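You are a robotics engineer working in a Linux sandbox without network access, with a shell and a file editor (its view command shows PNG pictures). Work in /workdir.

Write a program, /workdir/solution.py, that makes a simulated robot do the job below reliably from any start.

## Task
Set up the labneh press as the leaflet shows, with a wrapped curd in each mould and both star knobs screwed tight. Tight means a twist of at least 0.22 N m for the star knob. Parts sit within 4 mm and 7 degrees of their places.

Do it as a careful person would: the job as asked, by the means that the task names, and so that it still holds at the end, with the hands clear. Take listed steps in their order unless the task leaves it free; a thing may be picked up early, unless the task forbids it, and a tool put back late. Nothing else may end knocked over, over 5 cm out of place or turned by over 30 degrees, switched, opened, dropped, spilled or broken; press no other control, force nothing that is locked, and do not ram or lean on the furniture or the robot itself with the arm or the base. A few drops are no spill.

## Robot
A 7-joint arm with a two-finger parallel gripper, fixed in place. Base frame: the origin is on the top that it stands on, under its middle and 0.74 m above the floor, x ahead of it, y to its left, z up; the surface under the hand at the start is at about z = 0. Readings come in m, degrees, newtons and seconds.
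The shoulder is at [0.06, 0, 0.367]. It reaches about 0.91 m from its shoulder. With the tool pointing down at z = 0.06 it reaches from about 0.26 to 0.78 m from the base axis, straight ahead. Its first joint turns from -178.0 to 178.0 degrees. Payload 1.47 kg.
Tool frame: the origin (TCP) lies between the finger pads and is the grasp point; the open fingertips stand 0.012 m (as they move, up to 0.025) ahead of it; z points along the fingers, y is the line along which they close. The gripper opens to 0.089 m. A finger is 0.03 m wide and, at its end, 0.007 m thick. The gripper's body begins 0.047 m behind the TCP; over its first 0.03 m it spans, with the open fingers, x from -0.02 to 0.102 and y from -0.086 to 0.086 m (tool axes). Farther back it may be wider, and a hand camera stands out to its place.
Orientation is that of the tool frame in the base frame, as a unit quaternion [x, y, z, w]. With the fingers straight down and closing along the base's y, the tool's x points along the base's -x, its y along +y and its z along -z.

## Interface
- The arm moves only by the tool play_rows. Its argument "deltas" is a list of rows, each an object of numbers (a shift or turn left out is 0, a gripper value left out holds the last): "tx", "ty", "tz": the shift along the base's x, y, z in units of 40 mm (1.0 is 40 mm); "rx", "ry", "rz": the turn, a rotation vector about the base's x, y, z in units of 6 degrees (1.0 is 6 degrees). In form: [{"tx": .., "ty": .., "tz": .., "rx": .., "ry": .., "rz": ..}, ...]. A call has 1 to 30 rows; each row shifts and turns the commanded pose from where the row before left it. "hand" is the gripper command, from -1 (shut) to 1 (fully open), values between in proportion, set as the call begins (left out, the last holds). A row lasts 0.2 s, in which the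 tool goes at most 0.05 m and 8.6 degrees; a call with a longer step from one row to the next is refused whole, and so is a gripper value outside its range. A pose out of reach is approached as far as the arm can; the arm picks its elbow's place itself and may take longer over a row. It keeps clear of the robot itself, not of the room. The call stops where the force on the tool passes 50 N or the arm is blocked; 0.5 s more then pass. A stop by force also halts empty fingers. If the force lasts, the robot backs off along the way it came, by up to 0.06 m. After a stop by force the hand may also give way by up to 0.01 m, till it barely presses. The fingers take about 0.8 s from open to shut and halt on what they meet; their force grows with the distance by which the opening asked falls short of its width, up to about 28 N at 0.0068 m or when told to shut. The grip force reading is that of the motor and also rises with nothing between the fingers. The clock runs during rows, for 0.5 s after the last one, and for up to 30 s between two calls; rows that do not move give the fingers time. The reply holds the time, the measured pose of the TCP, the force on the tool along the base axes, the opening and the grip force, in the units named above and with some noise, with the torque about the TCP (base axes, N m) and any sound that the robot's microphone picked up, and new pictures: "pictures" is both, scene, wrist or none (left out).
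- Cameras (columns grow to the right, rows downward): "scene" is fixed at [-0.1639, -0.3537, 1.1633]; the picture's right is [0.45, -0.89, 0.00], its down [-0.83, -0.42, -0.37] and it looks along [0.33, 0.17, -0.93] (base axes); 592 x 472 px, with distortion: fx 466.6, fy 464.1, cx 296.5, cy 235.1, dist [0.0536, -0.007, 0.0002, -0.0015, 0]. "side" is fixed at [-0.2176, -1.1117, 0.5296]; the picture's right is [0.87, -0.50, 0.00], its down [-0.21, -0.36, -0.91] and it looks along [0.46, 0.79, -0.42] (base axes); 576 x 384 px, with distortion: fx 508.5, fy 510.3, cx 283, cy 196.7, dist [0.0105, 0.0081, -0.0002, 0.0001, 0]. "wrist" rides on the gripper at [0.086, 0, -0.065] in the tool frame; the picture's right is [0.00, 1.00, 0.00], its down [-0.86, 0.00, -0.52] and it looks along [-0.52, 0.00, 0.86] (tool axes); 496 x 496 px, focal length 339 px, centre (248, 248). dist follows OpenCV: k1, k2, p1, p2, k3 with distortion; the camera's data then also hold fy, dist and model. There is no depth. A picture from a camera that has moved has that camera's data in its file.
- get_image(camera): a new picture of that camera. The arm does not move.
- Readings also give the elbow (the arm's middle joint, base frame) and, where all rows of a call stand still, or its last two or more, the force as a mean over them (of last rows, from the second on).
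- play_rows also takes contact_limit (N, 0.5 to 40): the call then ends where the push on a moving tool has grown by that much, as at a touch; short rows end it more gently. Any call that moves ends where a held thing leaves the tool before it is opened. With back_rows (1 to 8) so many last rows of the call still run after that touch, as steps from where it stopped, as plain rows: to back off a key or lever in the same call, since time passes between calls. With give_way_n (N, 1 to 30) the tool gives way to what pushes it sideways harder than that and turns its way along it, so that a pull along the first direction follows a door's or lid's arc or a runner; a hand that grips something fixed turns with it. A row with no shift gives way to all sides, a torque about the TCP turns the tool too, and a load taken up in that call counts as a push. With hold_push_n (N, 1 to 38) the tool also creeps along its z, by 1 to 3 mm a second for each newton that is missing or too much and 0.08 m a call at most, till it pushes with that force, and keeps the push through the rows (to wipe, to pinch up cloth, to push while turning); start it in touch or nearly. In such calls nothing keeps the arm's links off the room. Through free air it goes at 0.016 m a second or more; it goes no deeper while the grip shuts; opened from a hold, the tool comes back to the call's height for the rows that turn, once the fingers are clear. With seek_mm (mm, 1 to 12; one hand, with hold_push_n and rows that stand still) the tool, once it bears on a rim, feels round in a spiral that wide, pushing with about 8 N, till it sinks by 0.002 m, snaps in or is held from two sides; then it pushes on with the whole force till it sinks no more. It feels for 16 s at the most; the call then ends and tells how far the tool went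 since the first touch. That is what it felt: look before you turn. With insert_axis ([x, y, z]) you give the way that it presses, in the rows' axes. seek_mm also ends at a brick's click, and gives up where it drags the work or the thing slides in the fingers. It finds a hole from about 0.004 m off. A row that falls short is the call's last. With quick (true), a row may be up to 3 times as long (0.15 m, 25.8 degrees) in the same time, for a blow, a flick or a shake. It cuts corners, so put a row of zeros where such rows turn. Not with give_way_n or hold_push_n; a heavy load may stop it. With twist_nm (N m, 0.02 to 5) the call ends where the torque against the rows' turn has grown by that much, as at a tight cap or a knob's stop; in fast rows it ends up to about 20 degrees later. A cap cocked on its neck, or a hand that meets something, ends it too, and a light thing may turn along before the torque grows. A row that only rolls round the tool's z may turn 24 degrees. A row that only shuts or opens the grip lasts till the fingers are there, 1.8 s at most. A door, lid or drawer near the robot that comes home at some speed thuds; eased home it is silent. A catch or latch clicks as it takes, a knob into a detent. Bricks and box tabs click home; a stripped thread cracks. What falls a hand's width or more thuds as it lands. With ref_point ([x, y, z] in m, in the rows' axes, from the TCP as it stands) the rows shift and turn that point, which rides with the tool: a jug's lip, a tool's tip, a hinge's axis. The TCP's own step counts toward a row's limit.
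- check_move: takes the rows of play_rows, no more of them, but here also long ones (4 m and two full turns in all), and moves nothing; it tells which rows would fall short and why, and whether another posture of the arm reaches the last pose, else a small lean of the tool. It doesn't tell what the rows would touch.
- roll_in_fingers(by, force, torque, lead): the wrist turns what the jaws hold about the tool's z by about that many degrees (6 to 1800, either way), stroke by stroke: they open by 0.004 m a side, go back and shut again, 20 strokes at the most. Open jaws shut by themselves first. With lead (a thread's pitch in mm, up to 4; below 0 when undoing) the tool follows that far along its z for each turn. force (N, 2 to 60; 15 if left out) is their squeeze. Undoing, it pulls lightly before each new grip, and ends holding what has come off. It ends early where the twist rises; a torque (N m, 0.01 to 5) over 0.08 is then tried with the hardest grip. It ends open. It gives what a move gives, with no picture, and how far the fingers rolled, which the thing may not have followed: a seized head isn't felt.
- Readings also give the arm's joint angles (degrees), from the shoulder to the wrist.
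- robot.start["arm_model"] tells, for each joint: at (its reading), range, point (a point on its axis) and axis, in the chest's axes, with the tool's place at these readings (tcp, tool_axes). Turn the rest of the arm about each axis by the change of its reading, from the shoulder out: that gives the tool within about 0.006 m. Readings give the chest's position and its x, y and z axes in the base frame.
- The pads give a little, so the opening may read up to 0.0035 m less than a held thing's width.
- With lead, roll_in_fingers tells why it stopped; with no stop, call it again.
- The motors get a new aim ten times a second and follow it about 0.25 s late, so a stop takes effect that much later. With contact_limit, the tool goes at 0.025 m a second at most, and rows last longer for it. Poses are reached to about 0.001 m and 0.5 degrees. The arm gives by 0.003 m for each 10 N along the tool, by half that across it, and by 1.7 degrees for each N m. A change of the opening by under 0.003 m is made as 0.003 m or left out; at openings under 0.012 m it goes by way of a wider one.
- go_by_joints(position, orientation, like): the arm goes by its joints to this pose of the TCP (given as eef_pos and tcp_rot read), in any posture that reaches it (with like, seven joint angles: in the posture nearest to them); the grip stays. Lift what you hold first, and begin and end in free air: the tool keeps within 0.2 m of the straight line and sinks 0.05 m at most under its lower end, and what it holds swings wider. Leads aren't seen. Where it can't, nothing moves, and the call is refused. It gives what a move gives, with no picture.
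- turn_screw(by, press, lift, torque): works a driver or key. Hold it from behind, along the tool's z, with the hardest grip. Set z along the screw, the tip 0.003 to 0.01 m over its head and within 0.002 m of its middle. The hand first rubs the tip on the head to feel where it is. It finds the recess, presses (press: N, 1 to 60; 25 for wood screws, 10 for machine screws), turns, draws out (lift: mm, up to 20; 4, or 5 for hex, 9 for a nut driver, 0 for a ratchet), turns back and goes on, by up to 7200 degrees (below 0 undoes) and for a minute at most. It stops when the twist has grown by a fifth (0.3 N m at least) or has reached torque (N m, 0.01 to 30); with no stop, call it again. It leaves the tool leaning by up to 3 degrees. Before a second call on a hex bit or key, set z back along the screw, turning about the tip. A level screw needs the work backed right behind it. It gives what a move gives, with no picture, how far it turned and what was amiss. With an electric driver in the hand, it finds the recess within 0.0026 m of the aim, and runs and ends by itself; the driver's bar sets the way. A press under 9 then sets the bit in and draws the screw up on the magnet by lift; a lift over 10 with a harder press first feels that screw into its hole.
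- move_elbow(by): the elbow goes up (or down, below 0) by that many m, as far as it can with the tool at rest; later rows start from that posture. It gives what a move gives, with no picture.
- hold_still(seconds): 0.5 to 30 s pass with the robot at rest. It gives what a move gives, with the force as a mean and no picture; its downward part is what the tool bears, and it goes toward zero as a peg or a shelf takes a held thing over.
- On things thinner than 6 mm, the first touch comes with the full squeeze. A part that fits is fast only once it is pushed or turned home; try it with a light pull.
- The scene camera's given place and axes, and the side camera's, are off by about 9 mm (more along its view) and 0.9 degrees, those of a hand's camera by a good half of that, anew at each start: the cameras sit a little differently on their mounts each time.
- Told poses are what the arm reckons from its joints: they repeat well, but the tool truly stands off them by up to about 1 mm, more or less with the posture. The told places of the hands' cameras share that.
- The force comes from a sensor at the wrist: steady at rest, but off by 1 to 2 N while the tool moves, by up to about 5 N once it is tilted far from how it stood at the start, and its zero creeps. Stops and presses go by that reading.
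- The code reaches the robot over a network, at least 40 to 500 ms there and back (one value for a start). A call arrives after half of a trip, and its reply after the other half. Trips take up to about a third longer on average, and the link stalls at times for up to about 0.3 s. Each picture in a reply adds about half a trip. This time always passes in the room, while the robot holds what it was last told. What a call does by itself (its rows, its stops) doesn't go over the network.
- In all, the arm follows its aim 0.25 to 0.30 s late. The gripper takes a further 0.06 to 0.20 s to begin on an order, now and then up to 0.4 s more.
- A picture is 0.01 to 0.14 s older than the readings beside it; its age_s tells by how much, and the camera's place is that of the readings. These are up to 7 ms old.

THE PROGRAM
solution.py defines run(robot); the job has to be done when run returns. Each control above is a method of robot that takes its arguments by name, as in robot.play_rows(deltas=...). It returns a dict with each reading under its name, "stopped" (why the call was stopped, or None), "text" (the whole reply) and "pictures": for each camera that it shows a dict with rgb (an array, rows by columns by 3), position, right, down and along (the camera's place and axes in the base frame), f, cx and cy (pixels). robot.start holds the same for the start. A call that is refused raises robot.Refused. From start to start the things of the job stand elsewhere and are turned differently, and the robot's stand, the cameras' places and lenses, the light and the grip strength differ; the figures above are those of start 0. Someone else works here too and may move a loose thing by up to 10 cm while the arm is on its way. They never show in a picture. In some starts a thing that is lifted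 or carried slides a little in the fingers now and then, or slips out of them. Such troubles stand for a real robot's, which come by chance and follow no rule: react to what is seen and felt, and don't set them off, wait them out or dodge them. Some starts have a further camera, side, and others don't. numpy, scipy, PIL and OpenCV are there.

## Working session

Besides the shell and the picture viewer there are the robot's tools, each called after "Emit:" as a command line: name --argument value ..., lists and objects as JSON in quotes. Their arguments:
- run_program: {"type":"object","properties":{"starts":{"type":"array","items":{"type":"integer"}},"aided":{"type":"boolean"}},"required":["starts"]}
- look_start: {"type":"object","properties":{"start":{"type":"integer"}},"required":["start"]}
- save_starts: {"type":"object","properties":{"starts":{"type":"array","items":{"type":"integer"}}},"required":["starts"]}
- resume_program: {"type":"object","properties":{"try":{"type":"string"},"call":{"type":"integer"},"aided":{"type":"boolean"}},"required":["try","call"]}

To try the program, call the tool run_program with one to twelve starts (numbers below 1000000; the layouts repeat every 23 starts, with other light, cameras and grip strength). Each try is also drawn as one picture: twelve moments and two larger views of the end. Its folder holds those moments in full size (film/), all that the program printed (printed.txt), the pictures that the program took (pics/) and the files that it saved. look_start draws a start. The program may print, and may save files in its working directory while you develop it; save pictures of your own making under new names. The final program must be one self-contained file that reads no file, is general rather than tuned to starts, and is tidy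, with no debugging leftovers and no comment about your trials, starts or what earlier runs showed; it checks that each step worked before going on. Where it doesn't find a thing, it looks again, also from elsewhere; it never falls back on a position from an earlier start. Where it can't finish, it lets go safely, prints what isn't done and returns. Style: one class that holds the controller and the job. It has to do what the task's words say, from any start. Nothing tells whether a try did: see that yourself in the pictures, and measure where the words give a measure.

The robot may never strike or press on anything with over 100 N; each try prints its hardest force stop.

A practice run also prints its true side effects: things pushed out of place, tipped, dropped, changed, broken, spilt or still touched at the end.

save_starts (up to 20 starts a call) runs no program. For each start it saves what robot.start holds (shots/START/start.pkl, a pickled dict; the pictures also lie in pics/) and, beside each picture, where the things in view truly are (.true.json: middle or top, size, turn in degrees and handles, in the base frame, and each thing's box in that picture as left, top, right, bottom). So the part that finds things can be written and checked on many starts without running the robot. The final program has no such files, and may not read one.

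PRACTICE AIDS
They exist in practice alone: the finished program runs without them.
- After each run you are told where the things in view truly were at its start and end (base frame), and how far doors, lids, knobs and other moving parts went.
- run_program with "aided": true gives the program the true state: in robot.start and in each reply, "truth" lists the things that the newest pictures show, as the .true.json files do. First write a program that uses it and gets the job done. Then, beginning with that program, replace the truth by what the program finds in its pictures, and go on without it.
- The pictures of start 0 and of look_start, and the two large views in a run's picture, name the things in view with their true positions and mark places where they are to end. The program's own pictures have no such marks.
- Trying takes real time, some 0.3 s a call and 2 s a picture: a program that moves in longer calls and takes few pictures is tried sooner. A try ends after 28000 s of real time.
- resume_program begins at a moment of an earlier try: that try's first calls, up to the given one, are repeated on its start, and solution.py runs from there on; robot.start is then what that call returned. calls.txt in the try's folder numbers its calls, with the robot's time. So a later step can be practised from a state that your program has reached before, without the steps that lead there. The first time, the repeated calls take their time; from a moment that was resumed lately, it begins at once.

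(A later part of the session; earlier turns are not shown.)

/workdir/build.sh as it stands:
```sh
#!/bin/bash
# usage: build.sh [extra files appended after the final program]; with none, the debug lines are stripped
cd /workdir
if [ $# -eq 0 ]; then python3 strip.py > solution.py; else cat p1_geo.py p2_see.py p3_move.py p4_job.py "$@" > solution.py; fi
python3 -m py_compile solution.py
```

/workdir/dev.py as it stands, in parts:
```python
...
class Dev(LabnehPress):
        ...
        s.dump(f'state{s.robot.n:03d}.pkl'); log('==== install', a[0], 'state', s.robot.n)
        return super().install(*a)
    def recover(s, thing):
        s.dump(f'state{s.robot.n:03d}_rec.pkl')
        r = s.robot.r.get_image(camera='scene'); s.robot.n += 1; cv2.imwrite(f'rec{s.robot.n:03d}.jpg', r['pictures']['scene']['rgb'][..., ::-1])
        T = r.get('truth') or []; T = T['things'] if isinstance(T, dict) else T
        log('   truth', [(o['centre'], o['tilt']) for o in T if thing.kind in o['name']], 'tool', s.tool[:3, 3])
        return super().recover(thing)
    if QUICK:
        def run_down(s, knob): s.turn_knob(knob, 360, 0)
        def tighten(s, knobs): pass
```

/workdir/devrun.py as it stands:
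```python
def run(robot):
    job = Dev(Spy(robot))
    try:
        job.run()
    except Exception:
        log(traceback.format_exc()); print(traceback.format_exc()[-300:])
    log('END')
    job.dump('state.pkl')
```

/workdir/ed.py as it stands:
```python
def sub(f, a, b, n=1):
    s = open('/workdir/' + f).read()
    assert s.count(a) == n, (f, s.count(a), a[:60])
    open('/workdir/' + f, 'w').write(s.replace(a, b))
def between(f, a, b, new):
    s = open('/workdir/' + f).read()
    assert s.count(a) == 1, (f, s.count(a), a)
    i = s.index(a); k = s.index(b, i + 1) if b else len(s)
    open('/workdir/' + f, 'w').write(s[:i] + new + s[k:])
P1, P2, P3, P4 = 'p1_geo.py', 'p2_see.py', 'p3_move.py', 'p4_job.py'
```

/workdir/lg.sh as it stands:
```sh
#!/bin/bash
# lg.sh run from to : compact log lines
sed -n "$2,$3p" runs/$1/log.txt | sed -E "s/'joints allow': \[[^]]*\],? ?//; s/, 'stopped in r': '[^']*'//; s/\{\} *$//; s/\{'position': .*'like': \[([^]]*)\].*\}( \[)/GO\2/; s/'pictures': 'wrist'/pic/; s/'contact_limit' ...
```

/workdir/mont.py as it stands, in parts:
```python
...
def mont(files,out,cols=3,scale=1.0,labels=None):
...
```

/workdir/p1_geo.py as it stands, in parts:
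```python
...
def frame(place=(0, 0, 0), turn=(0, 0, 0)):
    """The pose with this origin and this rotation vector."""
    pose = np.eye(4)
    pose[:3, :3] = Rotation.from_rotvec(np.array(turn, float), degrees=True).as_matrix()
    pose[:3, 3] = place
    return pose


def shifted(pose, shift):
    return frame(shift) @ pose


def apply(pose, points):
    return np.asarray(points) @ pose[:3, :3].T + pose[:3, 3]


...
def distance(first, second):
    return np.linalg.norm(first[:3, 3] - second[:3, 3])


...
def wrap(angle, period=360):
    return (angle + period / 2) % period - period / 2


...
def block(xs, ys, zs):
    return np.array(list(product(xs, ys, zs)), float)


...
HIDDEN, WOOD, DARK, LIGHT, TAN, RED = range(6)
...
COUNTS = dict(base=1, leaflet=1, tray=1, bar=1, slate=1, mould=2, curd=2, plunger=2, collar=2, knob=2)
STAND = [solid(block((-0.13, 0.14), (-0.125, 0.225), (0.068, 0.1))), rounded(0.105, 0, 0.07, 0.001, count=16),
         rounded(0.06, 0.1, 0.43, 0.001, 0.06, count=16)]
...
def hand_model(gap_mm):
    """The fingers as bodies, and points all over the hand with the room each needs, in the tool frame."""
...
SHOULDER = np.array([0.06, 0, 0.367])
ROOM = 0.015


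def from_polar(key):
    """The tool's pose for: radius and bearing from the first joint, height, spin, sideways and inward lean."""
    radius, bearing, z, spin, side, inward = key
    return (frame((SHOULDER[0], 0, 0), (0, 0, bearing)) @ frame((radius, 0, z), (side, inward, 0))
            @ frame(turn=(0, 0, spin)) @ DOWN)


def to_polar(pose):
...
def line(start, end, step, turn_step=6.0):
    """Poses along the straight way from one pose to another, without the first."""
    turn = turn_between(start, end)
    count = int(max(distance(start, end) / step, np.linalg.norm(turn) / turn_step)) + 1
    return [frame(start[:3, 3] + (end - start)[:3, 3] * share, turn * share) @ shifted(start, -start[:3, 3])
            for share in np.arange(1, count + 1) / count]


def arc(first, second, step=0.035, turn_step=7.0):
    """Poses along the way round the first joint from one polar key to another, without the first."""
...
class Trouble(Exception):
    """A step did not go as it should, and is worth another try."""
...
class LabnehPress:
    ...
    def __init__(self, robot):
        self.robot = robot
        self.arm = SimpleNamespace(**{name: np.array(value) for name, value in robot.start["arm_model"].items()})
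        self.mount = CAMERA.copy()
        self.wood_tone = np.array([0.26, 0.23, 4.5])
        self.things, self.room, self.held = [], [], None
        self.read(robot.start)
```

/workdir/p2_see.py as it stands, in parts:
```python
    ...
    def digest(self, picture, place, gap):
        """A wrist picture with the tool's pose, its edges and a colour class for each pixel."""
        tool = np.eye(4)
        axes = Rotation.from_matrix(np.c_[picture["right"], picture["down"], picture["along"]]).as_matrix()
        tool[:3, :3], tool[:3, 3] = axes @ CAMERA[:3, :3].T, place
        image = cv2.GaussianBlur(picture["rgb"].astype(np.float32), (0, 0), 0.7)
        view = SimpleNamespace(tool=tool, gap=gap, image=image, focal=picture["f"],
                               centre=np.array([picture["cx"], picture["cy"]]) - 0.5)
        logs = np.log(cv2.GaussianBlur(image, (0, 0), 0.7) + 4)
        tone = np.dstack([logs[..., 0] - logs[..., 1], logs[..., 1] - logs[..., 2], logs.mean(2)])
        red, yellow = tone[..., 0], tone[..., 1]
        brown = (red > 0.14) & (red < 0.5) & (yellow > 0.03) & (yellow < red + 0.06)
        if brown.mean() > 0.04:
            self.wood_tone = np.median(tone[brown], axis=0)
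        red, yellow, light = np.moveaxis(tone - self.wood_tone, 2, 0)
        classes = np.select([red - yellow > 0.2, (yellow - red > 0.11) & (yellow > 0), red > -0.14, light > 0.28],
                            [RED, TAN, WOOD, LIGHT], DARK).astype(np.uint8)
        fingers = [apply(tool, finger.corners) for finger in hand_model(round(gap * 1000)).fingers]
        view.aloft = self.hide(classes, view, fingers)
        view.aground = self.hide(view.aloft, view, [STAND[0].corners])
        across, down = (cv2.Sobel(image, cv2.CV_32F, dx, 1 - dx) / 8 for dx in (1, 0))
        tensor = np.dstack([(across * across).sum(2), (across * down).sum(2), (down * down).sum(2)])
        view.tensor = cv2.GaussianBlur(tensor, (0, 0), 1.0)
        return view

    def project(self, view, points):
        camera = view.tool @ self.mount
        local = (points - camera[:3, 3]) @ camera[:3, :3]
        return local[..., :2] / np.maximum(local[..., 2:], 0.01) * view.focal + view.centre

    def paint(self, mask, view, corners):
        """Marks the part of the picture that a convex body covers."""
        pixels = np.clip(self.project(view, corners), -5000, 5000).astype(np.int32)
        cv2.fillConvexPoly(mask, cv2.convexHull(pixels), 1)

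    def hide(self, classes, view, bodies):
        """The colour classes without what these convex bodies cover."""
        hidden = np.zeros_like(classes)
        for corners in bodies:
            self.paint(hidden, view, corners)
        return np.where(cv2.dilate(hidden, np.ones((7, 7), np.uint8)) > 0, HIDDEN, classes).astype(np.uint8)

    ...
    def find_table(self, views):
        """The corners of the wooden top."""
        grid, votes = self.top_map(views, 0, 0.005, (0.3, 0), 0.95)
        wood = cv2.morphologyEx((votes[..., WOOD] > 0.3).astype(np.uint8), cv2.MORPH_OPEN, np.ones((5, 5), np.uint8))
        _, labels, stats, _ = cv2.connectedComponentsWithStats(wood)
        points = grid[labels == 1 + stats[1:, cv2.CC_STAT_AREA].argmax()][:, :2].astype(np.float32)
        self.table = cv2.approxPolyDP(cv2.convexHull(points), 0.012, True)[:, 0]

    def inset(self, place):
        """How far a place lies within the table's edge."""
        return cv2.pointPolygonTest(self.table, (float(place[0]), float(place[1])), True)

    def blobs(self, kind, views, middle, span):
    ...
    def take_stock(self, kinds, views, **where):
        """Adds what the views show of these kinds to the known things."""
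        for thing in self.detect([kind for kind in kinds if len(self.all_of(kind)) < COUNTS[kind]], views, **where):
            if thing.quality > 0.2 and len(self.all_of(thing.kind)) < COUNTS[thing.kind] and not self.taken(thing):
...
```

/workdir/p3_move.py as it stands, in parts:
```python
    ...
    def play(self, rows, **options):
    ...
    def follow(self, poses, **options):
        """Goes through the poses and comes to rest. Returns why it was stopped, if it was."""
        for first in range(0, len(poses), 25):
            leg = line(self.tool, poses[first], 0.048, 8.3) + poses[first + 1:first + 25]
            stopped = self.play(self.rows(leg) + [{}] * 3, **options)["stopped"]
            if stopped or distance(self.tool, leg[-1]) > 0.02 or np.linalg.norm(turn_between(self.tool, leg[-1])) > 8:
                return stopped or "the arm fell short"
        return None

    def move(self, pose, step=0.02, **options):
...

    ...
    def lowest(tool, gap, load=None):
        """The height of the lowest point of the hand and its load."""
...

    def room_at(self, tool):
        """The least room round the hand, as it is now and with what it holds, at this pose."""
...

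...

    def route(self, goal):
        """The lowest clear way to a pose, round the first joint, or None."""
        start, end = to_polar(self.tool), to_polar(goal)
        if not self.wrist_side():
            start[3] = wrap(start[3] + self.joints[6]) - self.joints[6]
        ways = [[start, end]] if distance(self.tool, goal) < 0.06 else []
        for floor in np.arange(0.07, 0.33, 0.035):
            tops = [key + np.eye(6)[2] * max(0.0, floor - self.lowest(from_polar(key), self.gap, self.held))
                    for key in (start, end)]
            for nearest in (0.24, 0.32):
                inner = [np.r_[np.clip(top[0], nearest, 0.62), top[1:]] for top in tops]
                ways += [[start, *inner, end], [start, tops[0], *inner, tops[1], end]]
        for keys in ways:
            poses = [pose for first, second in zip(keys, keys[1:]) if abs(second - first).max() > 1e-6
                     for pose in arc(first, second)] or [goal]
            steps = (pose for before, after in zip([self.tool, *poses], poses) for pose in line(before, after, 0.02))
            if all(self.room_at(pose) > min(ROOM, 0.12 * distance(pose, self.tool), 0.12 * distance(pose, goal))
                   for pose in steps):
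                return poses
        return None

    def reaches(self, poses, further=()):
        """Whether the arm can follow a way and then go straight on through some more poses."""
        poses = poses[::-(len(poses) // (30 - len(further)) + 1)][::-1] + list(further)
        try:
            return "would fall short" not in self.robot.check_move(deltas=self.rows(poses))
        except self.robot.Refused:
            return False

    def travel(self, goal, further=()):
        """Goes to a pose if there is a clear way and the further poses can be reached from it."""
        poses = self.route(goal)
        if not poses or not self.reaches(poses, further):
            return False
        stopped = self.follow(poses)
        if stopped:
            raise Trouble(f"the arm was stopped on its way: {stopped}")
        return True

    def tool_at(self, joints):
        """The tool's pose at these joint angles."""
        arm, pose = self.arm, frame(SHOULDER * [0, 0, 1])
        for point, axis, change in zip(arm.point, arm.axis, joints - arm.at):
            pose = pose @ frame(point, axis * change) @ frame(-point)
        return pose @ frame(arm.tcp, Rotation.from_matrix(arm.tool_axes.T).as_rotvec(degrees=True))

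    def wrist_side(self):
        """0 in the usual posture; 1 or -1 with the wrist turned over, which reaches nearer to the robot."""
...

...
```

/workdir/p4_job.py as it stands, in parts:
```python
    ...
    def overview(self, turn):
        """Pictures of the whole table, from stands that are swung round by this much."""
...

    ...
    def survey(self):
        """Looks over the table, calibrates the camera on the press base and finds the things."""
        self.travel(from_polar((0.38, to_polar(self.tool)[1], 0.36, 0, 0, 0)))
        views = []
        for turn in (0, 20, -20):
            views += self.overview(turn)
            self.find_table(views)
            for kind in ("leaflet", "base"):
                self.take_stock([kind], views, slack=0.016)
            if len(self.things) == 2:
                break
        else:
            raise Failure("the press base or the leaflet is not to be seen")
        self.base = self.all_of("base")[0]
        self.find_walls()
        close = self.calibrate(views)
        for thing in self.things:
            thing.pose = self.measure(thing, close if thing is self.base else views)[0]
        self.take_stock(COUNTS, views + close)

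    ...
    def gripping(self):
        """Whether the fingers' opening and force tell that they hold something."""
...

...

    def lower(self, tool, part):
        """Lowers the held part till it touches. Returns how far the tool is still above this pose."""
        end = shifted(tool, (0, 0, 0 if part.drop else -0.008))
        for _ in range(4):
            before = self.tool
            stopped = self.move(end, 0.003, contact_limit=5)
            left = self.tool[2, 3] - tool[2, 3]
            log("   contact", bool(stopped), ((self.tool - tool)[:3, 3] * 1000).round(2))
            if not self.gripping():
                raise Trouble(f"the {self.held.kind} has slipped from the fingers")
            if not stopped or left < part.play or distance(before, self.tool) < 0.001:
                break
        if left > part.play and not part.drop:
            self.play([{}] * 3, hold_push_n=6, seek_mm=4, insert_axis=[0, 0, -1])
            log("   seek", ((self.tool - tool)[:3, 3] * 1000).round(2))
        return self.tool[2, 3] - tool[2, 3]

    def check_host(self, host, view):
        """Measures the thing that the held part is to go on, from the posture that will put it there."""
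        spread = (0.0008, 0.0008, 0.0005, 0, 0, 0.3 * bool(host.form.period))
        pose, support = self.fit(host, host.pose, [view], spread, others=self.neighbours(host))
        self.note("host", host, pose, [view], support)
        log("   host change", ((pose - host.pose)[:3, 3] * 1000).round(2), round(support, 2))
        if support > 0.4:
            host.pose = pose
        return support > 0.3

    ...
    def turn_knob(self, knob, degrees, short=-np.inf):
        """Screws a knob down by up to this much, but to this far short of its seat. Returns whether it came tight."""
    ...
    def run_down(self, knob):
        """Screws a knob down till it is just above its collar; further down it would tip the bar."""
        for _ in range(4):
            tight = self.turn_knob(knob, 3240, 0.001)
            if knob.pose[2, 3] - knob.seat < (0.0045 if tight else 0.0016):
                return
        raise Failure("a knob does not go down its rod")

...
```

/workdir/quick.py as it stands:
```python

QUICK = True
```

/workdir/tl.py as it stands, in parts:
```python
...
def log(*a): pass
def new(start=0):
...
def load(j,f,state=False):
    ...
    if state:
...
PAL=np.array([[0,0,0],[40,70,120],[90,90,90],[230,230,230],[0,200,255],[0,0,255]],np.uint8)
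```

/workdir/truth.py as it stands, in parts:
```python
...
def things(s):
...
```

```bash
cd /workdir && ./lg.sh 021_start40 315 378 170 | grep -v '^view\|play1 {pic'; ./lg.sh 021_start1 416 453 170 | grep -v '^view\|play1 {pic'
```

```text
==== install bar state 202
 #204 t434 play28 [0.3377 0.1819 0.0967] F [0.2 0.5 0.4] g 0.0316 0.0 q [5 8 26 157 -12 16 -44] 
 #205 t436 play5 [0.322 0.2032 0.0878] F [0.2 0.5 0.3] g 0.0316 0.1 q [8 10 26 157 -18 15 -42] 
 #206 t438 play1 {hand 0.12} [0.322 0.2032 0.0878] F [0.2 0.6 0.3] g 0.0496 0.1 q [8 10 26 157 -18 15 -42] 
hover bar [ 0.323 0.1829 -0. ] yaw 92.8 tilt 0.0 q 0.91 err [-0. -0.1 -0. ] true tilt 0 yaw -87.0
 #208 t441 play4 [0.3223 0.2033 0.0835] F [0.2 0.6 0.4] g 0.0496 0.1 q [9 11 24 156 -20 14 -40] 
 #209 t444 play15 {cl: 6} [0.3226 0.2028 0.0281] F [0.2 0.8 0.5] g 0.0496 0.1 q [23 25 6 152 -35 4 -29] 
 #210 t446 play1 {hand -1.0} [0.3225 0.2028 0.0281] F [0.7 0.9 0.2] g 0.0301 21.0 q [23 25 6 152 -35 4 -29] 
held bar [0.3234 0.1832 0.0001] yaw 92.8 tilt 0.3 q 0.90 err [0.4 0.1 0.1] true tilt 0 yaw -87.0
 bias [ 0.25 -0.12 -0.15] [ 0. -0.21 0.11]
 #212 t451 play13 {cl: 8} [0.3222 0.2028 0.0731] F [0.1 0.6 -0.5] g 0.0301 21.2 q [10 14 22 156 -24 12 -38] 
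 #214 t458 play28 [0.1716 -0.29 0.1852] F [0.1 0.3 -0.7] g 0.0301 20.4 q [-59 -16 -11 160 -5 36 4] 
 #215 t460 play5 [0.1252 -0.3027 0.1934] F [0.3 0.6 -0.7] g 0.0301 21.0 q [-65 -18 -14 160 -7 38 10] 
 supports 0.77 0.86 0.86
held bar [ 0.1227 -0.2824 0.1654] yaw -82.7 tilt 0.3 q 0.86 err [-0.3 0.6 0.4] true tilt 0 yaw 97.0
 slide [-0.3 0.07 -0.07] [-0. -0.08 -0.07]
host base [ 0.1225 -0.2828 -0.0002] yaw 97.0 tilt 0.0 q 1.00 err [-0.5 0.2 0.3] true tilt 0 yaw 97.0
 host change [-0.21 -0.15 -0.23] 1.0
 #217 t463 play4 [0.1256 -0.3026 0.1768] F [0.1 0.6 -0.3] g 0.0301 20.9 q [-65 -15 -14 160 -6 34 10] 
 #218 t464 play4 [0.1245 -0.3032 0.1764] F [0.1 0.7 -0.5] g 0.0301 20.8 q [-65 -15 -14 160 -6 34 10] 
 #219 t466 play4 [0.1248 -0.3031 0.1768] F [0.3 0.7 -0.5] g 0.0301 21.0 q [-65 -15 -14 160 -6 34 9] 
 #220 t469 play21 {cl: 5} [0.1249 -0.303 0.1549] F [0.4 0.8 -0.5] g 0.0301 21.5 q [-64 -10 -15 161 -5 29 8] {'stopped': 'stopped in row 10: the force on the tool changed 
 contact True [-0.06 -0.22 21.18]
 #221 t470 play13 {cl: 5} [0.1247 -0.3029 0.1476] F [0.5 0.7 -0.5] g 0.0301 20.8 q [-64 -8 -16 161 -4 28 8] {'stopped': 'stopped in row 5: the force on the tool changed b
 contact True [-0.26 -0.12 13.88]
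 #222 t472 play11 {cl: 5} [0.1248 -0.3028 0.1474] F [0.3 0.5 -0.3] g 0.0301 21.0 q [-64 -8 -15 161 -5 28 9] {'stopped': 'stopped in row 2: the force on the tool changed b
 contact True [-0.16 -0.02 13.68]
 #223 t483 play3 {'hold_push_n': 6 'seek_mm': 4 'insert_axis': [0 0 -1]} [0.1254 -0.3034 0.1417] F [0.7 0.5 0.5] g 0.0304 20.9 q [-62 -7 -17 161 -4 26 7] {'stopped': 'sto
 seek [ 0.44 -0.62 7.98]
 #224 t485 play14 {cl: 12} [0.1258 -0.3026 0.1419] F [2.3 3.9 2.1] g 0.0301 21.4 q [-62 -7 -17 162 -4 26 7] {'stopped': 'stopped in row 2: the force on the tool changed b
press base [ 0.1225 -0.2828 -0.0002] yaw 97.0 tilt 0.0 q 0.00 err [-0.5 0.2 0.3] true tilt 0 yaw 97.0
 #226 t491 play9 [0.1241 -0.3038 0.193] F [0.4 1.0 -0.5] g 0.0301 20.9 q [-63 -18 -16 159 -8 39 10] 
 supports 0.41 0.86 0.87
held bar [ 0.1213 -0.2819 0.1684] yaw -82.7 tilt 4.4 q 0.86 err [-0.6 0.4 0.4] true tilt 5 yaw 97.0
 slide [-1.74 0.02 -3.1 ] [ 0. -3.97 0.09]
 #229 t494 play4 [0.1257 -0.3027 0.1906] F [0.2 0.3 -0.4] g 0.0301 21.1 q [-64 -20 -15 163 -10 33 13] 
 supports 0.85 0.83 0.83
held bar [ 0.1232 -0.2827 0.1645] yaw -83.2 tilt 0.2 q 0.83 err [-0.8 0.3 0.5] true tilt 0 yaw 97.0
 slide [-0. -0. -0.17] [ 0. -0.07 -0.01]
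host base [ 0.1229 -0.282 -0.0002] yaw 97.4 tilt 0.0 q 1.00 err [-0.1 -0. 0.3] true tilt 0 yaw 97.0
 host change [ 0.41 0.77 -0. ] 1.0
 #231 t497 play4 [0.1253 -0.3022 0.1753] F [0.7 0.3 -0.4] g 0.0301 20.9 q [-64 -17 -16 164 -10 29 12] 
 #232 t500 play21 {cl: 5} [0.1257 -0.3022 0.1566] F [0.4 0.7 -0.3] g 0.0301 20.9 q [-63 -13 -16 164 -10 24 12] {'stopped': 'stopped in row 9: the force on the tool change
 contact True [ 0.13 -0.23 24.55]
 #233 t501 play14 {cl: 5} [0.1256 -0.3017 0.1538] F [0.5 0.6 -0.6] g 0.0301 21.2 q [-63 -12 -17 165 -9 23 11] {'stopped': 'stopped in row 3: the force on the tool changed
 contact True [ 0.03 0.27 21.75]
 #234 t504 play13 {cl: 5} [0.1253 -0.3017 0.1329] F [-0.2 1.5 0.3] g 0.0301 20.7 q [-62 -7 -17 165 -8 17 11] {'stopped': 'stopped in row 9: the force on the tool changed 
 contact True [-0.27 0.27 0.85]
 #235 t505 play1 {hand -0.05} [0.1253 -0.3017 0.133] F [0.2 0.6 0.3] g 0.0425 0.0 q [-62 -7 -17 165 -8 17 11] 
 #236 t508 play7 [0.1254 -0.3017 0.2021] F [0.2 0.7 0.3] g 0.0425 0.1 q [-64 -23 -15 163 -11 36 13] 
placed bar [ 0.1229 -0.2824 0.1058] yaw -82.8 tilt 0.0 q 0.87 err [-0.1 -0.4 -0.2] true tilt 0 yaw 97.0
 placed change [-0.05 -0.34 0. ]
==== install bar state 282
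 #284 t632 play27 [0.3037 0.292 0.0886] F [0.1 -0.3 -0.3] g 0.0316 0.1 q [31 16 16 147 -14 19 -29] 
 #285 t633 play1 {hand 0.12} [0.3037 0.292 0.0886] F [-0.1 -0.2 -0.3] g 0.0496 0.1 q [31 16 16 147 -14 19 -29] 
hover bar [0.3021 0.2697 0. ] yaw 89.8 tilt 0.0 q 0.95 err [0.1 0.7 0. ] true tilt 0 yaw -91.0
 #287 t636 play4 [0.3016 0.2897 0.0833] F [0.0 -0.6 0.0] g 0.0496 0.0 q [32 16 16 148 -15 18 -29] 
 #288 t640 play15 {cl: 6} [0.302 0.2898 0.0278] F [0.1 -0.2 -0.3] g 0.0496 0.0 q [39 28 7 145 -22 8 -22] 
 #289 t642 play1 {hand -1.0} [0.3019 0.2897 0.0278] F [0.0 0.1 -0.1] g 0.03 26.8 q [39 28 7 145 -22 8 -22] 
held bar [ 0.3023 0.2695 -0.0009] yaw 90.1 tilt 1.6 q 0.57 err [ 0.3 -0.2 -0.9] true tilt 0 yaw -90.0
 bias [-0.18 0.49 0.87] [ 0. -1.64 -0.45]
 #291 t647 play13 {cl: 8} [0.3024 0.2897 0.0728] F [0.3 -0.4 -0.9] g 0.03 27.2 q [32 18 14 147 -17 16 -27] 
 #293 t655 play28 [0.2791 -0.2421 0.1816] F [0.2 -0.4 -1.4] g 0.03 26.5 q [-25 -13 -24 157 -9 35 34] 
 #294 t658 play8 [0.1855 -0.2189 0.193] F [0.4 -0.5 -1.2] g 0.03 27.3 q [-39 -34 -25 169 -20 44 50] 
 supports 0.62 0.72 0.71
held bar [ 0.1874 -0.1989 0.1656] yaw -95.5 tilt 0.4 q 0.72 err [0.4 0.1 0.6] true tilt 0 yaw 84.0
 slide [ 0.11 -0.03 -0.38] [-0. 0.61 -0.13]
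host base [ 0.1866 -0.1989 0.0001] yaw 84.3 tilt 0.0 q 1.00 err [-0.4 0.1 0.6] true tilt 0 yaw -96.0
 host change [-1.42 0.14 0.16] 1.0
 #296 t661 play4 [0.1854 -0.2189 0.1769] F [-0.1 -0.5 -1.0] g 0.03 26.8 q [-39 -30 -26 170 -21 39 50] 
 #297 t663 play4 [0.1842 -0.2186 0.1767] F [0.2 -0.3 -0.9] g 0.03 26.9 q [-39 -31 -27 171 -21 39 49] 
 #298 t665 play4 [0.1845 -0.2195 0.1774] F [0.1 -0.3 -0.7] g 0.03 27.2 q [-39 -30 -26 170 -21 39 50] 
 #299 t667 play21 {cl: 5} [0.1845 -0.2194 0.1639] F [0.3 -0.1 0.1] g 0.03 27.2 q [-39 -27 -27 171 -21 35 49] {'stopped': 'stopped in row 7: the force on the tool changed 
 contact True [-0.07 -0.5 30. ]
 #300 t668 play16 {cl: 5} [0.1843 -0.2192 0.164] F [0.1 -0.1 0.0] g 0.03 26.7 q [-39 -27 -27 171 -21 35 49] {'stopped': 'stopped in row 2: the force on the tool changed b
 contact True [-0.27 -0.3 30.1 ]
 #301 t674 play3 {'hold_push_n': 6 'seek_mm': 4 'insert_axis': [0 0 -1]} [0.1854 -0.218 0.1333] F [-0.5 1.0 0.7] g 0.03 26.4 q [-43 -19 -23 175 -28 21 57] {'stopped': 'st
 seek [ 0.83 0.9 -0.6 ]
 #302 t676 play1 {hand -0.05} [0.1855 -0.2182 0.132] F [0.2 -0.2 -0.5] g 0.0423 0.0 q [-43 -18 -24 175 -27 21 57] 
 #303 t678 play7 [0.1846 -0.2182 0.2012] F [0.3 -0.5 -0.6] g 0.0423 0.1 q [-42 -38 -21 172 -23 44 54] 
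placed bar [ 0.1869 -0.1985 0.1061] yaw -95.8 tilt 0.0 q 0.91 err [-0.1 1.5 0.1] true tilt 0 yaw 83.0
 placed change [0.29 0.4 0. ]
```

```bash
cd /workdir && grep '^found' runs/021_start1/log.txt | cut -c1-120; grep -h 'contact\|seek\|====' runs/01[68]_start*/log.txt | grep -v '^  #' | awk '/====/{k=$3} /contact|seek/{if(k=="bar"||k=="collar"||k=="knob"||k=="tray"||k=="plunger"||k=="mould"){gsub(/[\[\]]/,"");a[k]=a[k]" "substr($1,1,1)$NF}} END{for(k in a)print k":"a[k]}'; grep '#22[0-3] ' runs/021_start40/log.txt | cut -c150-700
```

```text
found leaflet [0.5704 0.3596 0.    ] yaw -91.5 tilt 0.0 q 0.50 
found base [ 0.1869 -0.1989 -0.    ] yaw 84.4 tilt 0.0 q 0.49 err [-0.1  0.1  0.5] true tilt 0 yaw -96.0
found mould [0.199  0.4245 0.    ] yaw 0.0 tilt 0.0 q 0.69 err [-2.   1.5  0. ] true tilt 0 yaw -165.0
found collar [ 0.2998 -0.1755 -0.    ] yaw -0.0 tilt 0.0 q 0.60 err [-0.2  2.5 -0. ] true tilt 0 yaw 166.0
found slate [ 0.3631 -0.3533 -0.    ] yaw 96.6 tilt 0.0 q 0.60 err [ 3.1  0.7 -0. ] true tilt 0 yaw -84.0
found collar [ 0.3881 -0.1281 -0.    ] yaw 0.0 tilt 0.0 q 0.54 err [-0.9  3.9 -0. ] true tilt 0 yaw -56.0
found tray [ 0.2122  0.0895 -0.    ] yaw 86.7 tilt 0.0 q 0.46 err [-1.8 -0.5 -0. ] true tilt 0 yaw -93.0
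found bar [ 0.3029  0.272  -0.    ] yaw 89.7 tilt 0.0 q 0.46 err [ 0.9  3.  -0. ] true tilt 0 yaw -91.0
found mould [0.4007 0.1475 0.    ] yaw 0.0 tilt 0.0 q 0.44 err [-0.3  2.5  0. ] true tilt 0 yaw -26.0
found plunger [ 0.4529 -0.0017  0.    ] yaw -0.0 tilt 0.0 q 0.43 err [-1.1  2.3  0. ] true tilt 0 yaw -169.0
found curd [ 0.3334 -0.0191  0.    ] yaw 0.0 tilt 0.0 q 0.34 err [-2.6  2.9  0. ] true tilt 0 yaw -67.0
found knob [ 0.0933 -0.4614 -0.    ] yaw 20.7 tilt 0.0 q 0.33 err [ 2.3 -0.4 -0. ] true tilt 0 yaw -10.0
found plunger [0.3063 0.0794 0.    ] yaw -0.0 tilt 0.0 q 0.32 err [-2.7  0.4  0. ] true tilt 0 yaw -163.0
found curd [ 0.3365 -0.4433  0.    ] yaw -0.0 tilt 0.0 q 0.31 err [ 3.5 -3.3 -6. ] true tilt 22 yaw -129.0
found knob [ 0.0886  0.0391 -0.    ] yaw 20.8 tilt 0.0 q 0.20 err [ -2.4 500.1  -0. ] true tilt 0 yaw -10.0
mould: c0.2 c2.76 c2.76 s0.36 c0.38 c1.34 c0.48 c-0.08 c0.52 c1.87 c1.67 s0.27 c-0.11 c0.87 c2.53 c2.43 s0.13 c0.91 c0.61 c1.92 c1.82 s-0.18 c-0.6 c-0.43 c1.61 c-0.44 c0.32 c0.37 c-0.24 c0.28
plunger: c1.33 c-2.35 c-0.43 c-1.72 c-0.62 c-1.62 c-1.57 c-2.15 c-2.16 c-2.13 c-1.04 c-1.43 c-1.41 c-0.19 c-2.55 c-1.92
knob: c-1.28 c-0.56 c0.3 c0.01 c1.41 c-0.07 c-0.66 c-1.58 c-0.01 c-0.56 c0.61
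collar: c5.28 c-3.52 c5.63 c-1.17 c-2.73 c18.44 c18.14 s-4.66 c-1.3 c-3.69 c-3.92 c5.76 c-0.24 c-3.65 c19.64 c19.34 s-4.16 c19.36 c19.16 s2.56 c5.61 c-3.39 c-4.38 c-1.26
bar: c36.66 c31.46 c28.56 c27.16 s-0.34 c2.88 c1.88 c-0.79 c0.99 c38. c34.7 c34.3 s-0.8 c24.21 c24.11 s-0.79 c0.65
tray: c-0.69 c0.05 c-0.1 c4.89 c-1.01 c0.25 c0.04 c1.92 c0.01 c-1.33 c-1.01 c5.2 c-0.6 c-1.33
ped in row 10: the force on the tool changed by as much as was ask', 'joints allow': [170.0, -220.0], 'stopped in r': 'the force on the tool changed by as much as was asked; the commanded p'}
ped in row 5: the force on the tool changed by as much as was aske', 'joints allow': [170.0, -230.0], 'stopped in r': 'the force on the tool changed by as much as was asked; the commanded p'}
ped in row 2: the force on the tool changed by as much as was aske', 'joints allow': [170.0, -230.0], 'stopped in r': 'the force on the tool changed by as much as was asked; the commanded p'}
17, 161, -4, 26, 7] {'stopped': 'stopped in row 3: it sank and bears again, or is held from two sides; ', 'joints allow': [170.0, -220.0], 'the tool wen': [0.0006, -0.0006, -0.0058], 'stopped in r': 'it sank and bears again, or is held from two sides; the commanded pose'}
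```

```bash
cd /workdir && cat > /tmp/x1.py <<'EOF'
import numpy as np
def run(robot):
    def go(dz, n=1, **k):
        r = robot.play_rows(deltas=[{'tz': dz / .04 / n}] * n + [{}] * 3, **k)
        print(r['eef_pos'], r['tcp_rot'], r['force'], r['torque'], (r['stopped'] or '')[:30])
    go(0)
    go(-.012, 4)
    for i in range(17): go(-.002)
EOF
cp /tmp/x1.py solution.py; sed -n 216,222p runs/021_start40/calls.txt | cut -c1-150
```

```text
216 460.6 s play_rows
217 462.6 s play_rows
218 464.2 s play_rows
219 465.9 s play_rows
220 468.7 s play_rows
221 470.5 s play_rows
222 471.8 s play_rows
```

Emit:
resume_program --try "021_start40" --call 219

```text
start 40: the program ran to its end; ended at 498 s after 19 calls; force stops 0; side effects: press bar is still touched; picture: runs/024_start40/film.png
truly, at the start (base frame, m): press base middle [0.123, -0.283, 0.072], turned 97.0 degrees; whey tray middle [0.203, 0.108, 0.01], turned -82.0 degrees; press bar middle [0.323, 0.183, 0.009], turned -87.0 degrees; cheese mould middle [0.137, 0.257, 0.028], turned -75.0 degrees; wrapped curd middle [0.454, -0.478, 0.02], turned -178.0 degrees; wooden plunger middle [0.37, 0.006, 0.017], turned -82.0 degrees; thrust collar middle [0.237, -0.502, 0.005], turned 72.0 degrees; cheese mould middle [0.456, -0.079, 0.028], turned 91.0 degrees; wrapped curd middle [0.407, -0.216, 0.02], turned 81.0 degrees; wooden plunger middle [0.394, 0.203, 0.017], turned -104.0 degrees; thrust collar middle [0.272, -0.234, 0.005], turned 123.0 degrees; star knob middle [0.28, -0.6, 0.011], turned -133.0 degrees; star knob middle [0.161, -0.574, 0.011], turned -164.0 degrees; slate board middle [0.35, -0.415, 0.004], turned -90.0 degrees
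truly, at the end (base frame, m): press base middle [0.123, -0.283, 0.072], turned 97.0 degrees; whey tray middle [0.122, -0.283, 0.034], turned 97.0 degrees; press bar middle [0.123, -0.283, 0.114], turned 97.0 degrees; cheese mould middle [0.117, -0.246, 0.056], turned 124.0 degrees; wrapped curd middle [0.13, -0.321, 0.052], turned 144.0 degrees; wooden plunger middle [0.117, -0.247, 0.089], turned -166.0 degrees; thrust collar middle [0.237, -0.502, 0.005], turned 72.0 degrees; cheese mould middle [0.128, -0.321, 0.056], turned 68.0 degrees; wrapped curd middle [0.115, -0.245, 0.052], turned 24.0 degrees; wooden plunger middle [0.128, -0.321, 0.088], turned 144.0 degrees; thrust collar middle [0.272, -0.234, 0.005], turned 123.0 degrees; star knob middle [0.28, -0.6, 0.011], turned -133.0 degrees; star knob middle [0.161, -0.574, 0.011], turned -164.0 degrees; slate board middle [0.35, -0.415, 0.004], turned -90.0 degrees
[0.125, -0.303, 0.1771] [0.75, -0.661, 0.0, -0.001] [0.3, 0.7, -0.6] [-0.14, 0.04, -0.01] 
[0.1249, -0.303, 0.1646] [0.75, -0.661, 0.0, -0.001] [0.2, 0.7, -0.5] [-0.15, 0.02, -0.01] 
[0.1249, -0.3031, 0.1632] [0.75, -0.661, 0.0, -0.001] [0.0, 0.8, -0.5] [-0.15, -0.01, -0.01] 
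[0.125, -0.3032, 0.1611] [0.75, -0.661, 0.0, -0.001] [-0.2, 0.6, -0.5] [-0.12, -0.04, -0.01] 
[0.1249, -0.3029, 0.159] [0.75, -0.661, 0.0, -0.001] [0.2, 0.8, -0.6] [-0.16, 0.03, -0.01] 
[0.1248, -0.3031, 0.1573] [0.75, -0.661, 0.0, -0.001] [0.3, 0.9, -0.4] [-0.16, 0.03, -0.01] 
[0.1249, -0.3031, 0.1548] [0.75, -0.661, 0.0, -0.001] [0.5, 0.7, -0.8] [-0.14, 0.06, -0.01] 
[0.1248, -0.303, 0.1527] [0.75, -0.661, 0.0, -0.001] [0.6, 0.6, -0.3] [-0.12, 0.08, -0.02] 
[0.1248, -0.3034, 0.151] [0.75, -0.661, 0.0, -0.001] [0.5, 0.7, -0.5] [-0.13, 0.06, -0.01] 
[0.1248, -0.3031, 0.1494] [0.75, -0.661, 0.0, -0.001] [0.5, 0.6, -0.6] [-0.13, 0.08, -0.03] 
[0.1247, -0.3033, 0.1473] [0.75, -0.661, 0.0, -0.001] [0.3, 0.6, -0.6] [-0.13, 0.04, -0.02] 
[0.1248, -0.3034, 0.1449] [0.75, -0.661, 0.0, -0.001] [0.2, 0.7, -0.7] [-0.15, 0.02, -0.01] 
[0.1248, -0.3032, 0.1428] [0.75, -0.661, 0.0, -0.001] [0.2, 0.5, -0.7] [-0.11, 0.01, -0.02] 
[0.1247, -0.3031, 0.141] [0.75, -0.661, 0.0, -0.001] [0.2, 0.5, -0.6] [-0.11, 0.0, -0.02] 
[0.1249, -0.3032, 0.1389] [0.75, -0.661, 0.0, -0.001] [0.2, 0.5, -0.5] [-0.1, 0.0, -0.02] 
[0.1249, -0.3031, 0.1371] [0.75, -0.661, 0.0, -0.001] [0.2, 0.6, -0.2] [-0.12, 0.02, -0.02] 
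[0.1249, -0.3031, 0.1348] [0.75, -0.661, 0.0, -0.001] [0.5, 0.6, -0.7] [-0.13, 0.06, -0.02] 
[0.1249, -0.3031, 0.1342] [0.75, -0.661, 0.001, -0.001] [0.0, 1.9, 2.9] [-0.09, 0.03, -0.01] 
[0.1252, -0.3034, 0.133] [0.75, -0.661, -0.001, -0.003] [-0.1, 2.1, 5.3] [0.09, 0.1, 0.0]
```

```bash
cd /workdir && cat > /tmp/e4.py <<'EOF'
import sys; sys.path.insert(0,'/workdir')
from ed import *
sub(P1,"self.wood_tone = np.array([0.26, 0.23, 4.5])","self.wood_tone = self.usual_wood = np.array([0.27, 0.24, 4.5])")
between(P2,'''        logs = np.log(''','''    def project(''','''        logs = np.log(cv2.GaussianBlur(image, (0, 0), 0.7) + 4)
        view.tone = np.dstack([logs[..., 0] - logs[..., 1], logs[..., 1] - logs[..., 2], logs.mean(2)])
        across, down = (cv2.Sobel(image, cv2.CV_32F, dx, 1 - dx) / 8 for dx in (1, 0))
        tensor = np.dstack([(across * across).sum(2), (across * down).sum(2), (down * down).sum(2)])
        view.tensor = cv2.GaussianBlur(tensor, (0, 0), 1.0)
        self.classify(view)
        return view

    def classify(self, view):
        """Gives each pixel a colour class, by how it differs from the table's wood in that view."""
        red, yellow, _ = np.moveaxis(view.tone - self.usual_wood, 2, 0)
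        brown = (red > -0.13) & (red < 0.23) & (yellow > -0.2) & (yellow - red < 0.09)
        if brown.mean() > 0.04:
            self.wood_tone = np.median(view.tone[brown], axis=0)
        red, yellow, light = np.moveaxis(view.tone - self.wood_tone, 2, 0)
        classes = np.select([red - yellow > 0.2, (yellow - red > 0.11) & (yellow > 0), red > -0.14, light > 0.28],
                            [RED, TAN, WOOD, LIGHT], DARK).astype(np.uint8)
        fingers = [apply(view.tool, finger.corners) for finger in hand_model(round(view.gap * 1000)).fingers]
        view.aloft = self.hide(classes, view, fingers)
        view.aground = self.hide(view.aloft, view, [STAND[0].corners])

    def learn_wood(self, views):
        """Takes the wood's colour in the room's light from the table before the robot."""
        tones = []
        for view in views:
            table = np.zeros_like(view.aground)
            self.paint(table, view, block((0.2, 0.5), (-0.4, 0.3), (0,)))
            tones.append(view.tone[(table > 0) & (view.aground != HIDDEN)])
        self.usual_wood = np.median(np.concatenate(tones), axis=0)
        for view in views:
            self.classify(view)

''')
sub(P2,'''        """How far a place lies within the table's edge."""
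        return cv2.pointPolygonTest(self.table, (float(place[0]), float(place[1])), True)
''','''        """How far a place lies within the table's edge and from the robot's foot."""
        within = cv2.pointPolygonTest(self.table, (float(place[0]), float(place[1])), True)
        return min(within, np.hypot(*place[:2]) - 0.12)
''')
sub(P4,'''            views += self.overview(turn)
''','''            views += self.overview(turn)
            self.learn_wood(views)
''')
between(P3,'''    def route(self, goal):''','''    def reaches(''','''    def route(self, goal, nearest):
        """The lowest clear way to a pose that goes round the first joint no nearer than this, or None."""
        start, end = to_polar(self.tool), to_polar(goal)
        if not self.wrist_side():
            start[3] = wrap(start[3] + self.joints[6]) - self.joints[6]
        ways = [[start, end]] if distance(self.tool, goal) < 0.06 else []
        for floor in np.arange(0.07, 0.33, 0.035):
            tops = [key + np.eye(6)[2] * max(0.0, floor - self.lowest(from_polar(key), self.gap, self.held))
                    for key in (start, end)]
            inner = [np.r_[np.clip(top[0], nearest, 0.62), top[1:]] for top in tops]
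            ways += [[start, *inner, end], [start, tops[0], *inner, tops[1], end]]
        for keys in ways:
            poses = [pose for first, second in zip(keys, keys[1:]) if abs(second - first).max() > 1e-6
                     for pose in arc(first, second)] or [goal]
            steps = (pose for before, after in zip([self.tool, *poses], poses) for pose in line(before, after, 0.02))
            if all(self.room_at(pose) > min(ROOM, 0.12 * distance(pose, self.tool), 0.12 * distance(pose, goal))
                   for pose in steps):
                return poses
        return None

''')
between(P3,'''    def travel(self''','''    def tool_at(''','''    def travel(self, goal, further=()):
        """Goes to a pose if there is a clear way and the further poses can be reached from it."""
        close_in = min(to_polar(pose)[0] for pose in (self.tool, goal)) < 0.3
        ways = (self.route(goal, nearest) for nearest in ((0.24, 0.33) if close_in else (0.24,)))
        poses = next((way for way in ways if way and self.reaches(way, further)), None)
        if not poses:
            return False
        behind = [self.tool, *poses]
        stopped = self.follow(poses)
        if stopped == SHORT:
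            reached = np.argmin([distance(pose, self.tool) for pose in behind])
            self.follow(behind[reached::-1][:5])
        elif stopped:
            raise Trouble(f"the arm was stopped on its way: {stopped}")
        return not stopped

''')
sub(P3,'return stopped or "the arm fell short"','return stopped or SHORT')
sub(P1,'ROOM = 0.015\n','ROOM = 0.015\nSHORT = "the arm fell short"\n')
between(P4,'''    def lower(self''','''    def check_host''','''    def lower(self, tool, part):
        """Lowers the held part till it bears on something. Returns how far the tool is still above this pose."""
        free = self.reply["force"][2]
        self.move(shifted(tool, (0, 0, 0 if part.drop else -0.008)), 0.003, contact_limit=5)
        log("   contact", ((self.tool - tool)[:3, 3] * 1000).round(2))
        # A part that only scrapes ends that move too, so the rest is done in steps that are felt at rest.
        for z in np.arange((self.tool - tool)[2, 3] - 0.002, -0.002, -0.002):
            if (self.tool - tool)[2, 3] < part.play / 2 or self.reply["force"][2] - free > 3:
                break
            self.move(shifted(tool, (0, 0, z)))
        log("   stepped", ((self.tool - tool)[:3, 3] * 1000).round(2), round(self.reply["force"][2] - free, 1))
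        if not self.gripping():
            raise Trouble(f"the {self.held.kind} has slipped from the fingers")
        if (self.tool - tool)[2, 3] > part.play and not part.drop:
            self.play([{}] * 3, hold_push_n=6, seek_mm=4, insert_axis=[0, 0, -1])
            log("   seek", ((self.tool - tool)[:3, 3] * 1000).round(2))
        return (self.tool - tool)[2, 3]

''')
sub(P4,"self.turn_knob(knob, 3240, 0.001)","self.turn_knob(knob, 3240, 0.0015)")
sub(P4,"(0.0045 if tight else 0.0016)","(0.0045 if tight else 0.0021)")
EOF
python3 /tmp/e4.py && ./build.sh && cat > /tmp/t3.py <<'EOF'
import os; os.chdir('/workdir'); import sys,re; sys.path.insert(0,'/workdir')
from tl import *
for s in range(23):
    for o in things(s):
        c=o['centre']
        if c[0]<.17 and -.16<c[1]<.26: print(s,o['name'],c)
for s in (25,39,1):
    j=new(s); ims=[]
    vs=[load(j,f'runs/021_start{s}/v{n:03d}.pkl') for n in range(1,10)]
    j.learn_wood(vs); print(j.usual_wood,j.wood_tone)
    j.find_table(vs)
    for kind in ("leaflet", "base"): j.take_stock([kind], vs, slack=0.016)
    j.take_stock(COUNTS,vs)
    print([(t.kind,round(float(t.quality),2)) for t in j.things])
    if s==25:
        for n in (0,2,3,6):
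            v=vs[n]; ims+= [np.ascontiguousarray(v.rgb[...,::-1]),PAL[v.aground]]
        mont(ims,'/tmp/a.png',4,0.6)
EOF
python3 /tmp/t3.py
```

```text
11 wrapped curd [0.169, 0.056, 0.02]
11 wrapped curd [0.162, -0.099, 0.02]
11 thrust collar [0.102, -0.158, 0.005]
14 star knob [0.122, -0.146, 0.011]
17 cheese mould [0.137, 0.257, 0.028]
18 wooden plunger [0.156, 0.249, 0.017]
19 wooden plunger [0.169, 0.229, 0.017]
21 cheese mould [0.167, 0.009, 0.028]
[-0.0493  0.1043  4.1337] [-0.0588  0.1056  3.8525]
[('leaflet', 0.5), ('base', 0.44), ('curd', 0.9), ('tray', 0.62), ('knob', 0.57), ('curd', 0.54), ('slate', 0.54), ('mould', 0.54), ('collar', 0.52), ('collar', 0.52), ('plunger', 0.49), ('mould', 0.45), ('plunger', 0.4), ('bar', 0.36), ('knob', 0.3)]
[0.2684 0.2145 4.7908] [0.282  0.229  4.5725]
[('leaflet', 0.59), ('base', 0.38), ('mould', 0.61), ('slate', 0.57), ('collar', 0.47), ('mould', 0.46), ('plunger', 0.42), ('tray', 0.38), ('plunger', 0.38), ('collar', 0.36), ('bar', 0.34), ('curd', 0.31), ('knob', 0.3), ('knob', 0.3), ('curd', 0.23)]
[0.2017 0.2108 4.7004] [0.2142 0.2213 4.5999]
[('leaflet', 0.5), ('base', 0.49), ('mould', 0.76), ('slate', 0.76), ('plunger', 0.59), ('plunger', 0.56), ('knob', 0.52), ('mould', 0.52), ('knob', 0.52), ('bar', 0.51), ('collar', 0.49), ('collar', 0.47), ('tray', 0.44), ('curd', 0.33), ('curd', 0.31)]
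```

View /tmp/a.png

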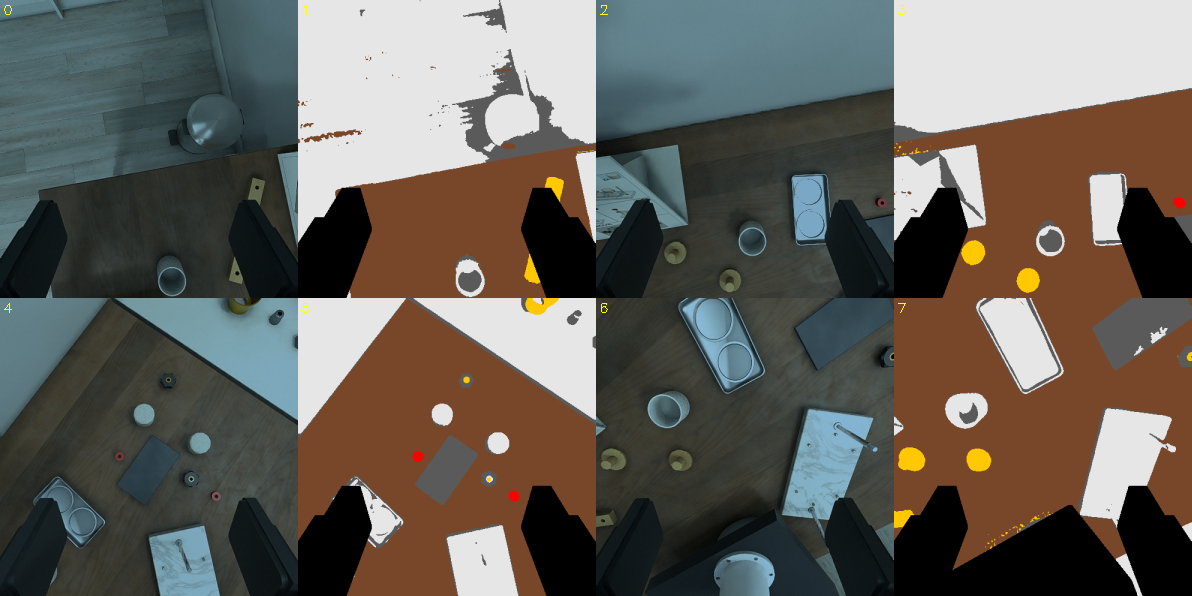

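```bash
cd /workdir && cat > /tmp/e5.py <<'EOF'
import sys; sys.path.insert(0,'/workdir')
from ed import *
sub(P2,'''        view = SimpleNamespace(tool=tool, gap=gap, image=image, focal=picture["f"],
''','''        gain = float(np.exp(np.clip(4.5 - self.usual_wood[2], 0, 0.8)))
        view = SimpleNamespace(tool=tool, gap=gap, image=image * gain, focal=picture["f"],
''')
sub(P2,"cv2.Sobel(image, cv2.CV_32F","cv2.Sobel(view.image, cv2.CV_32F")
between('dev.py','''    if QUICK:''',None,'''    def quick(s): return QUICK and min(to_polar(s.base.pose @ frame((x, 0, 0)))[0] for x in (-.1, .1)) > .215
    def run_down(s, knob): s.turn_knob(knob, 360, 0) if s.quick() else super().run_down(knob)
    def tighten(s, knobs): s.quick() or super().tighten(knobs)
''')
EOF
python3 /tmp/e5.py && ./build.sh quick.py dev.py devrun.py
```

```text
(no output)
```

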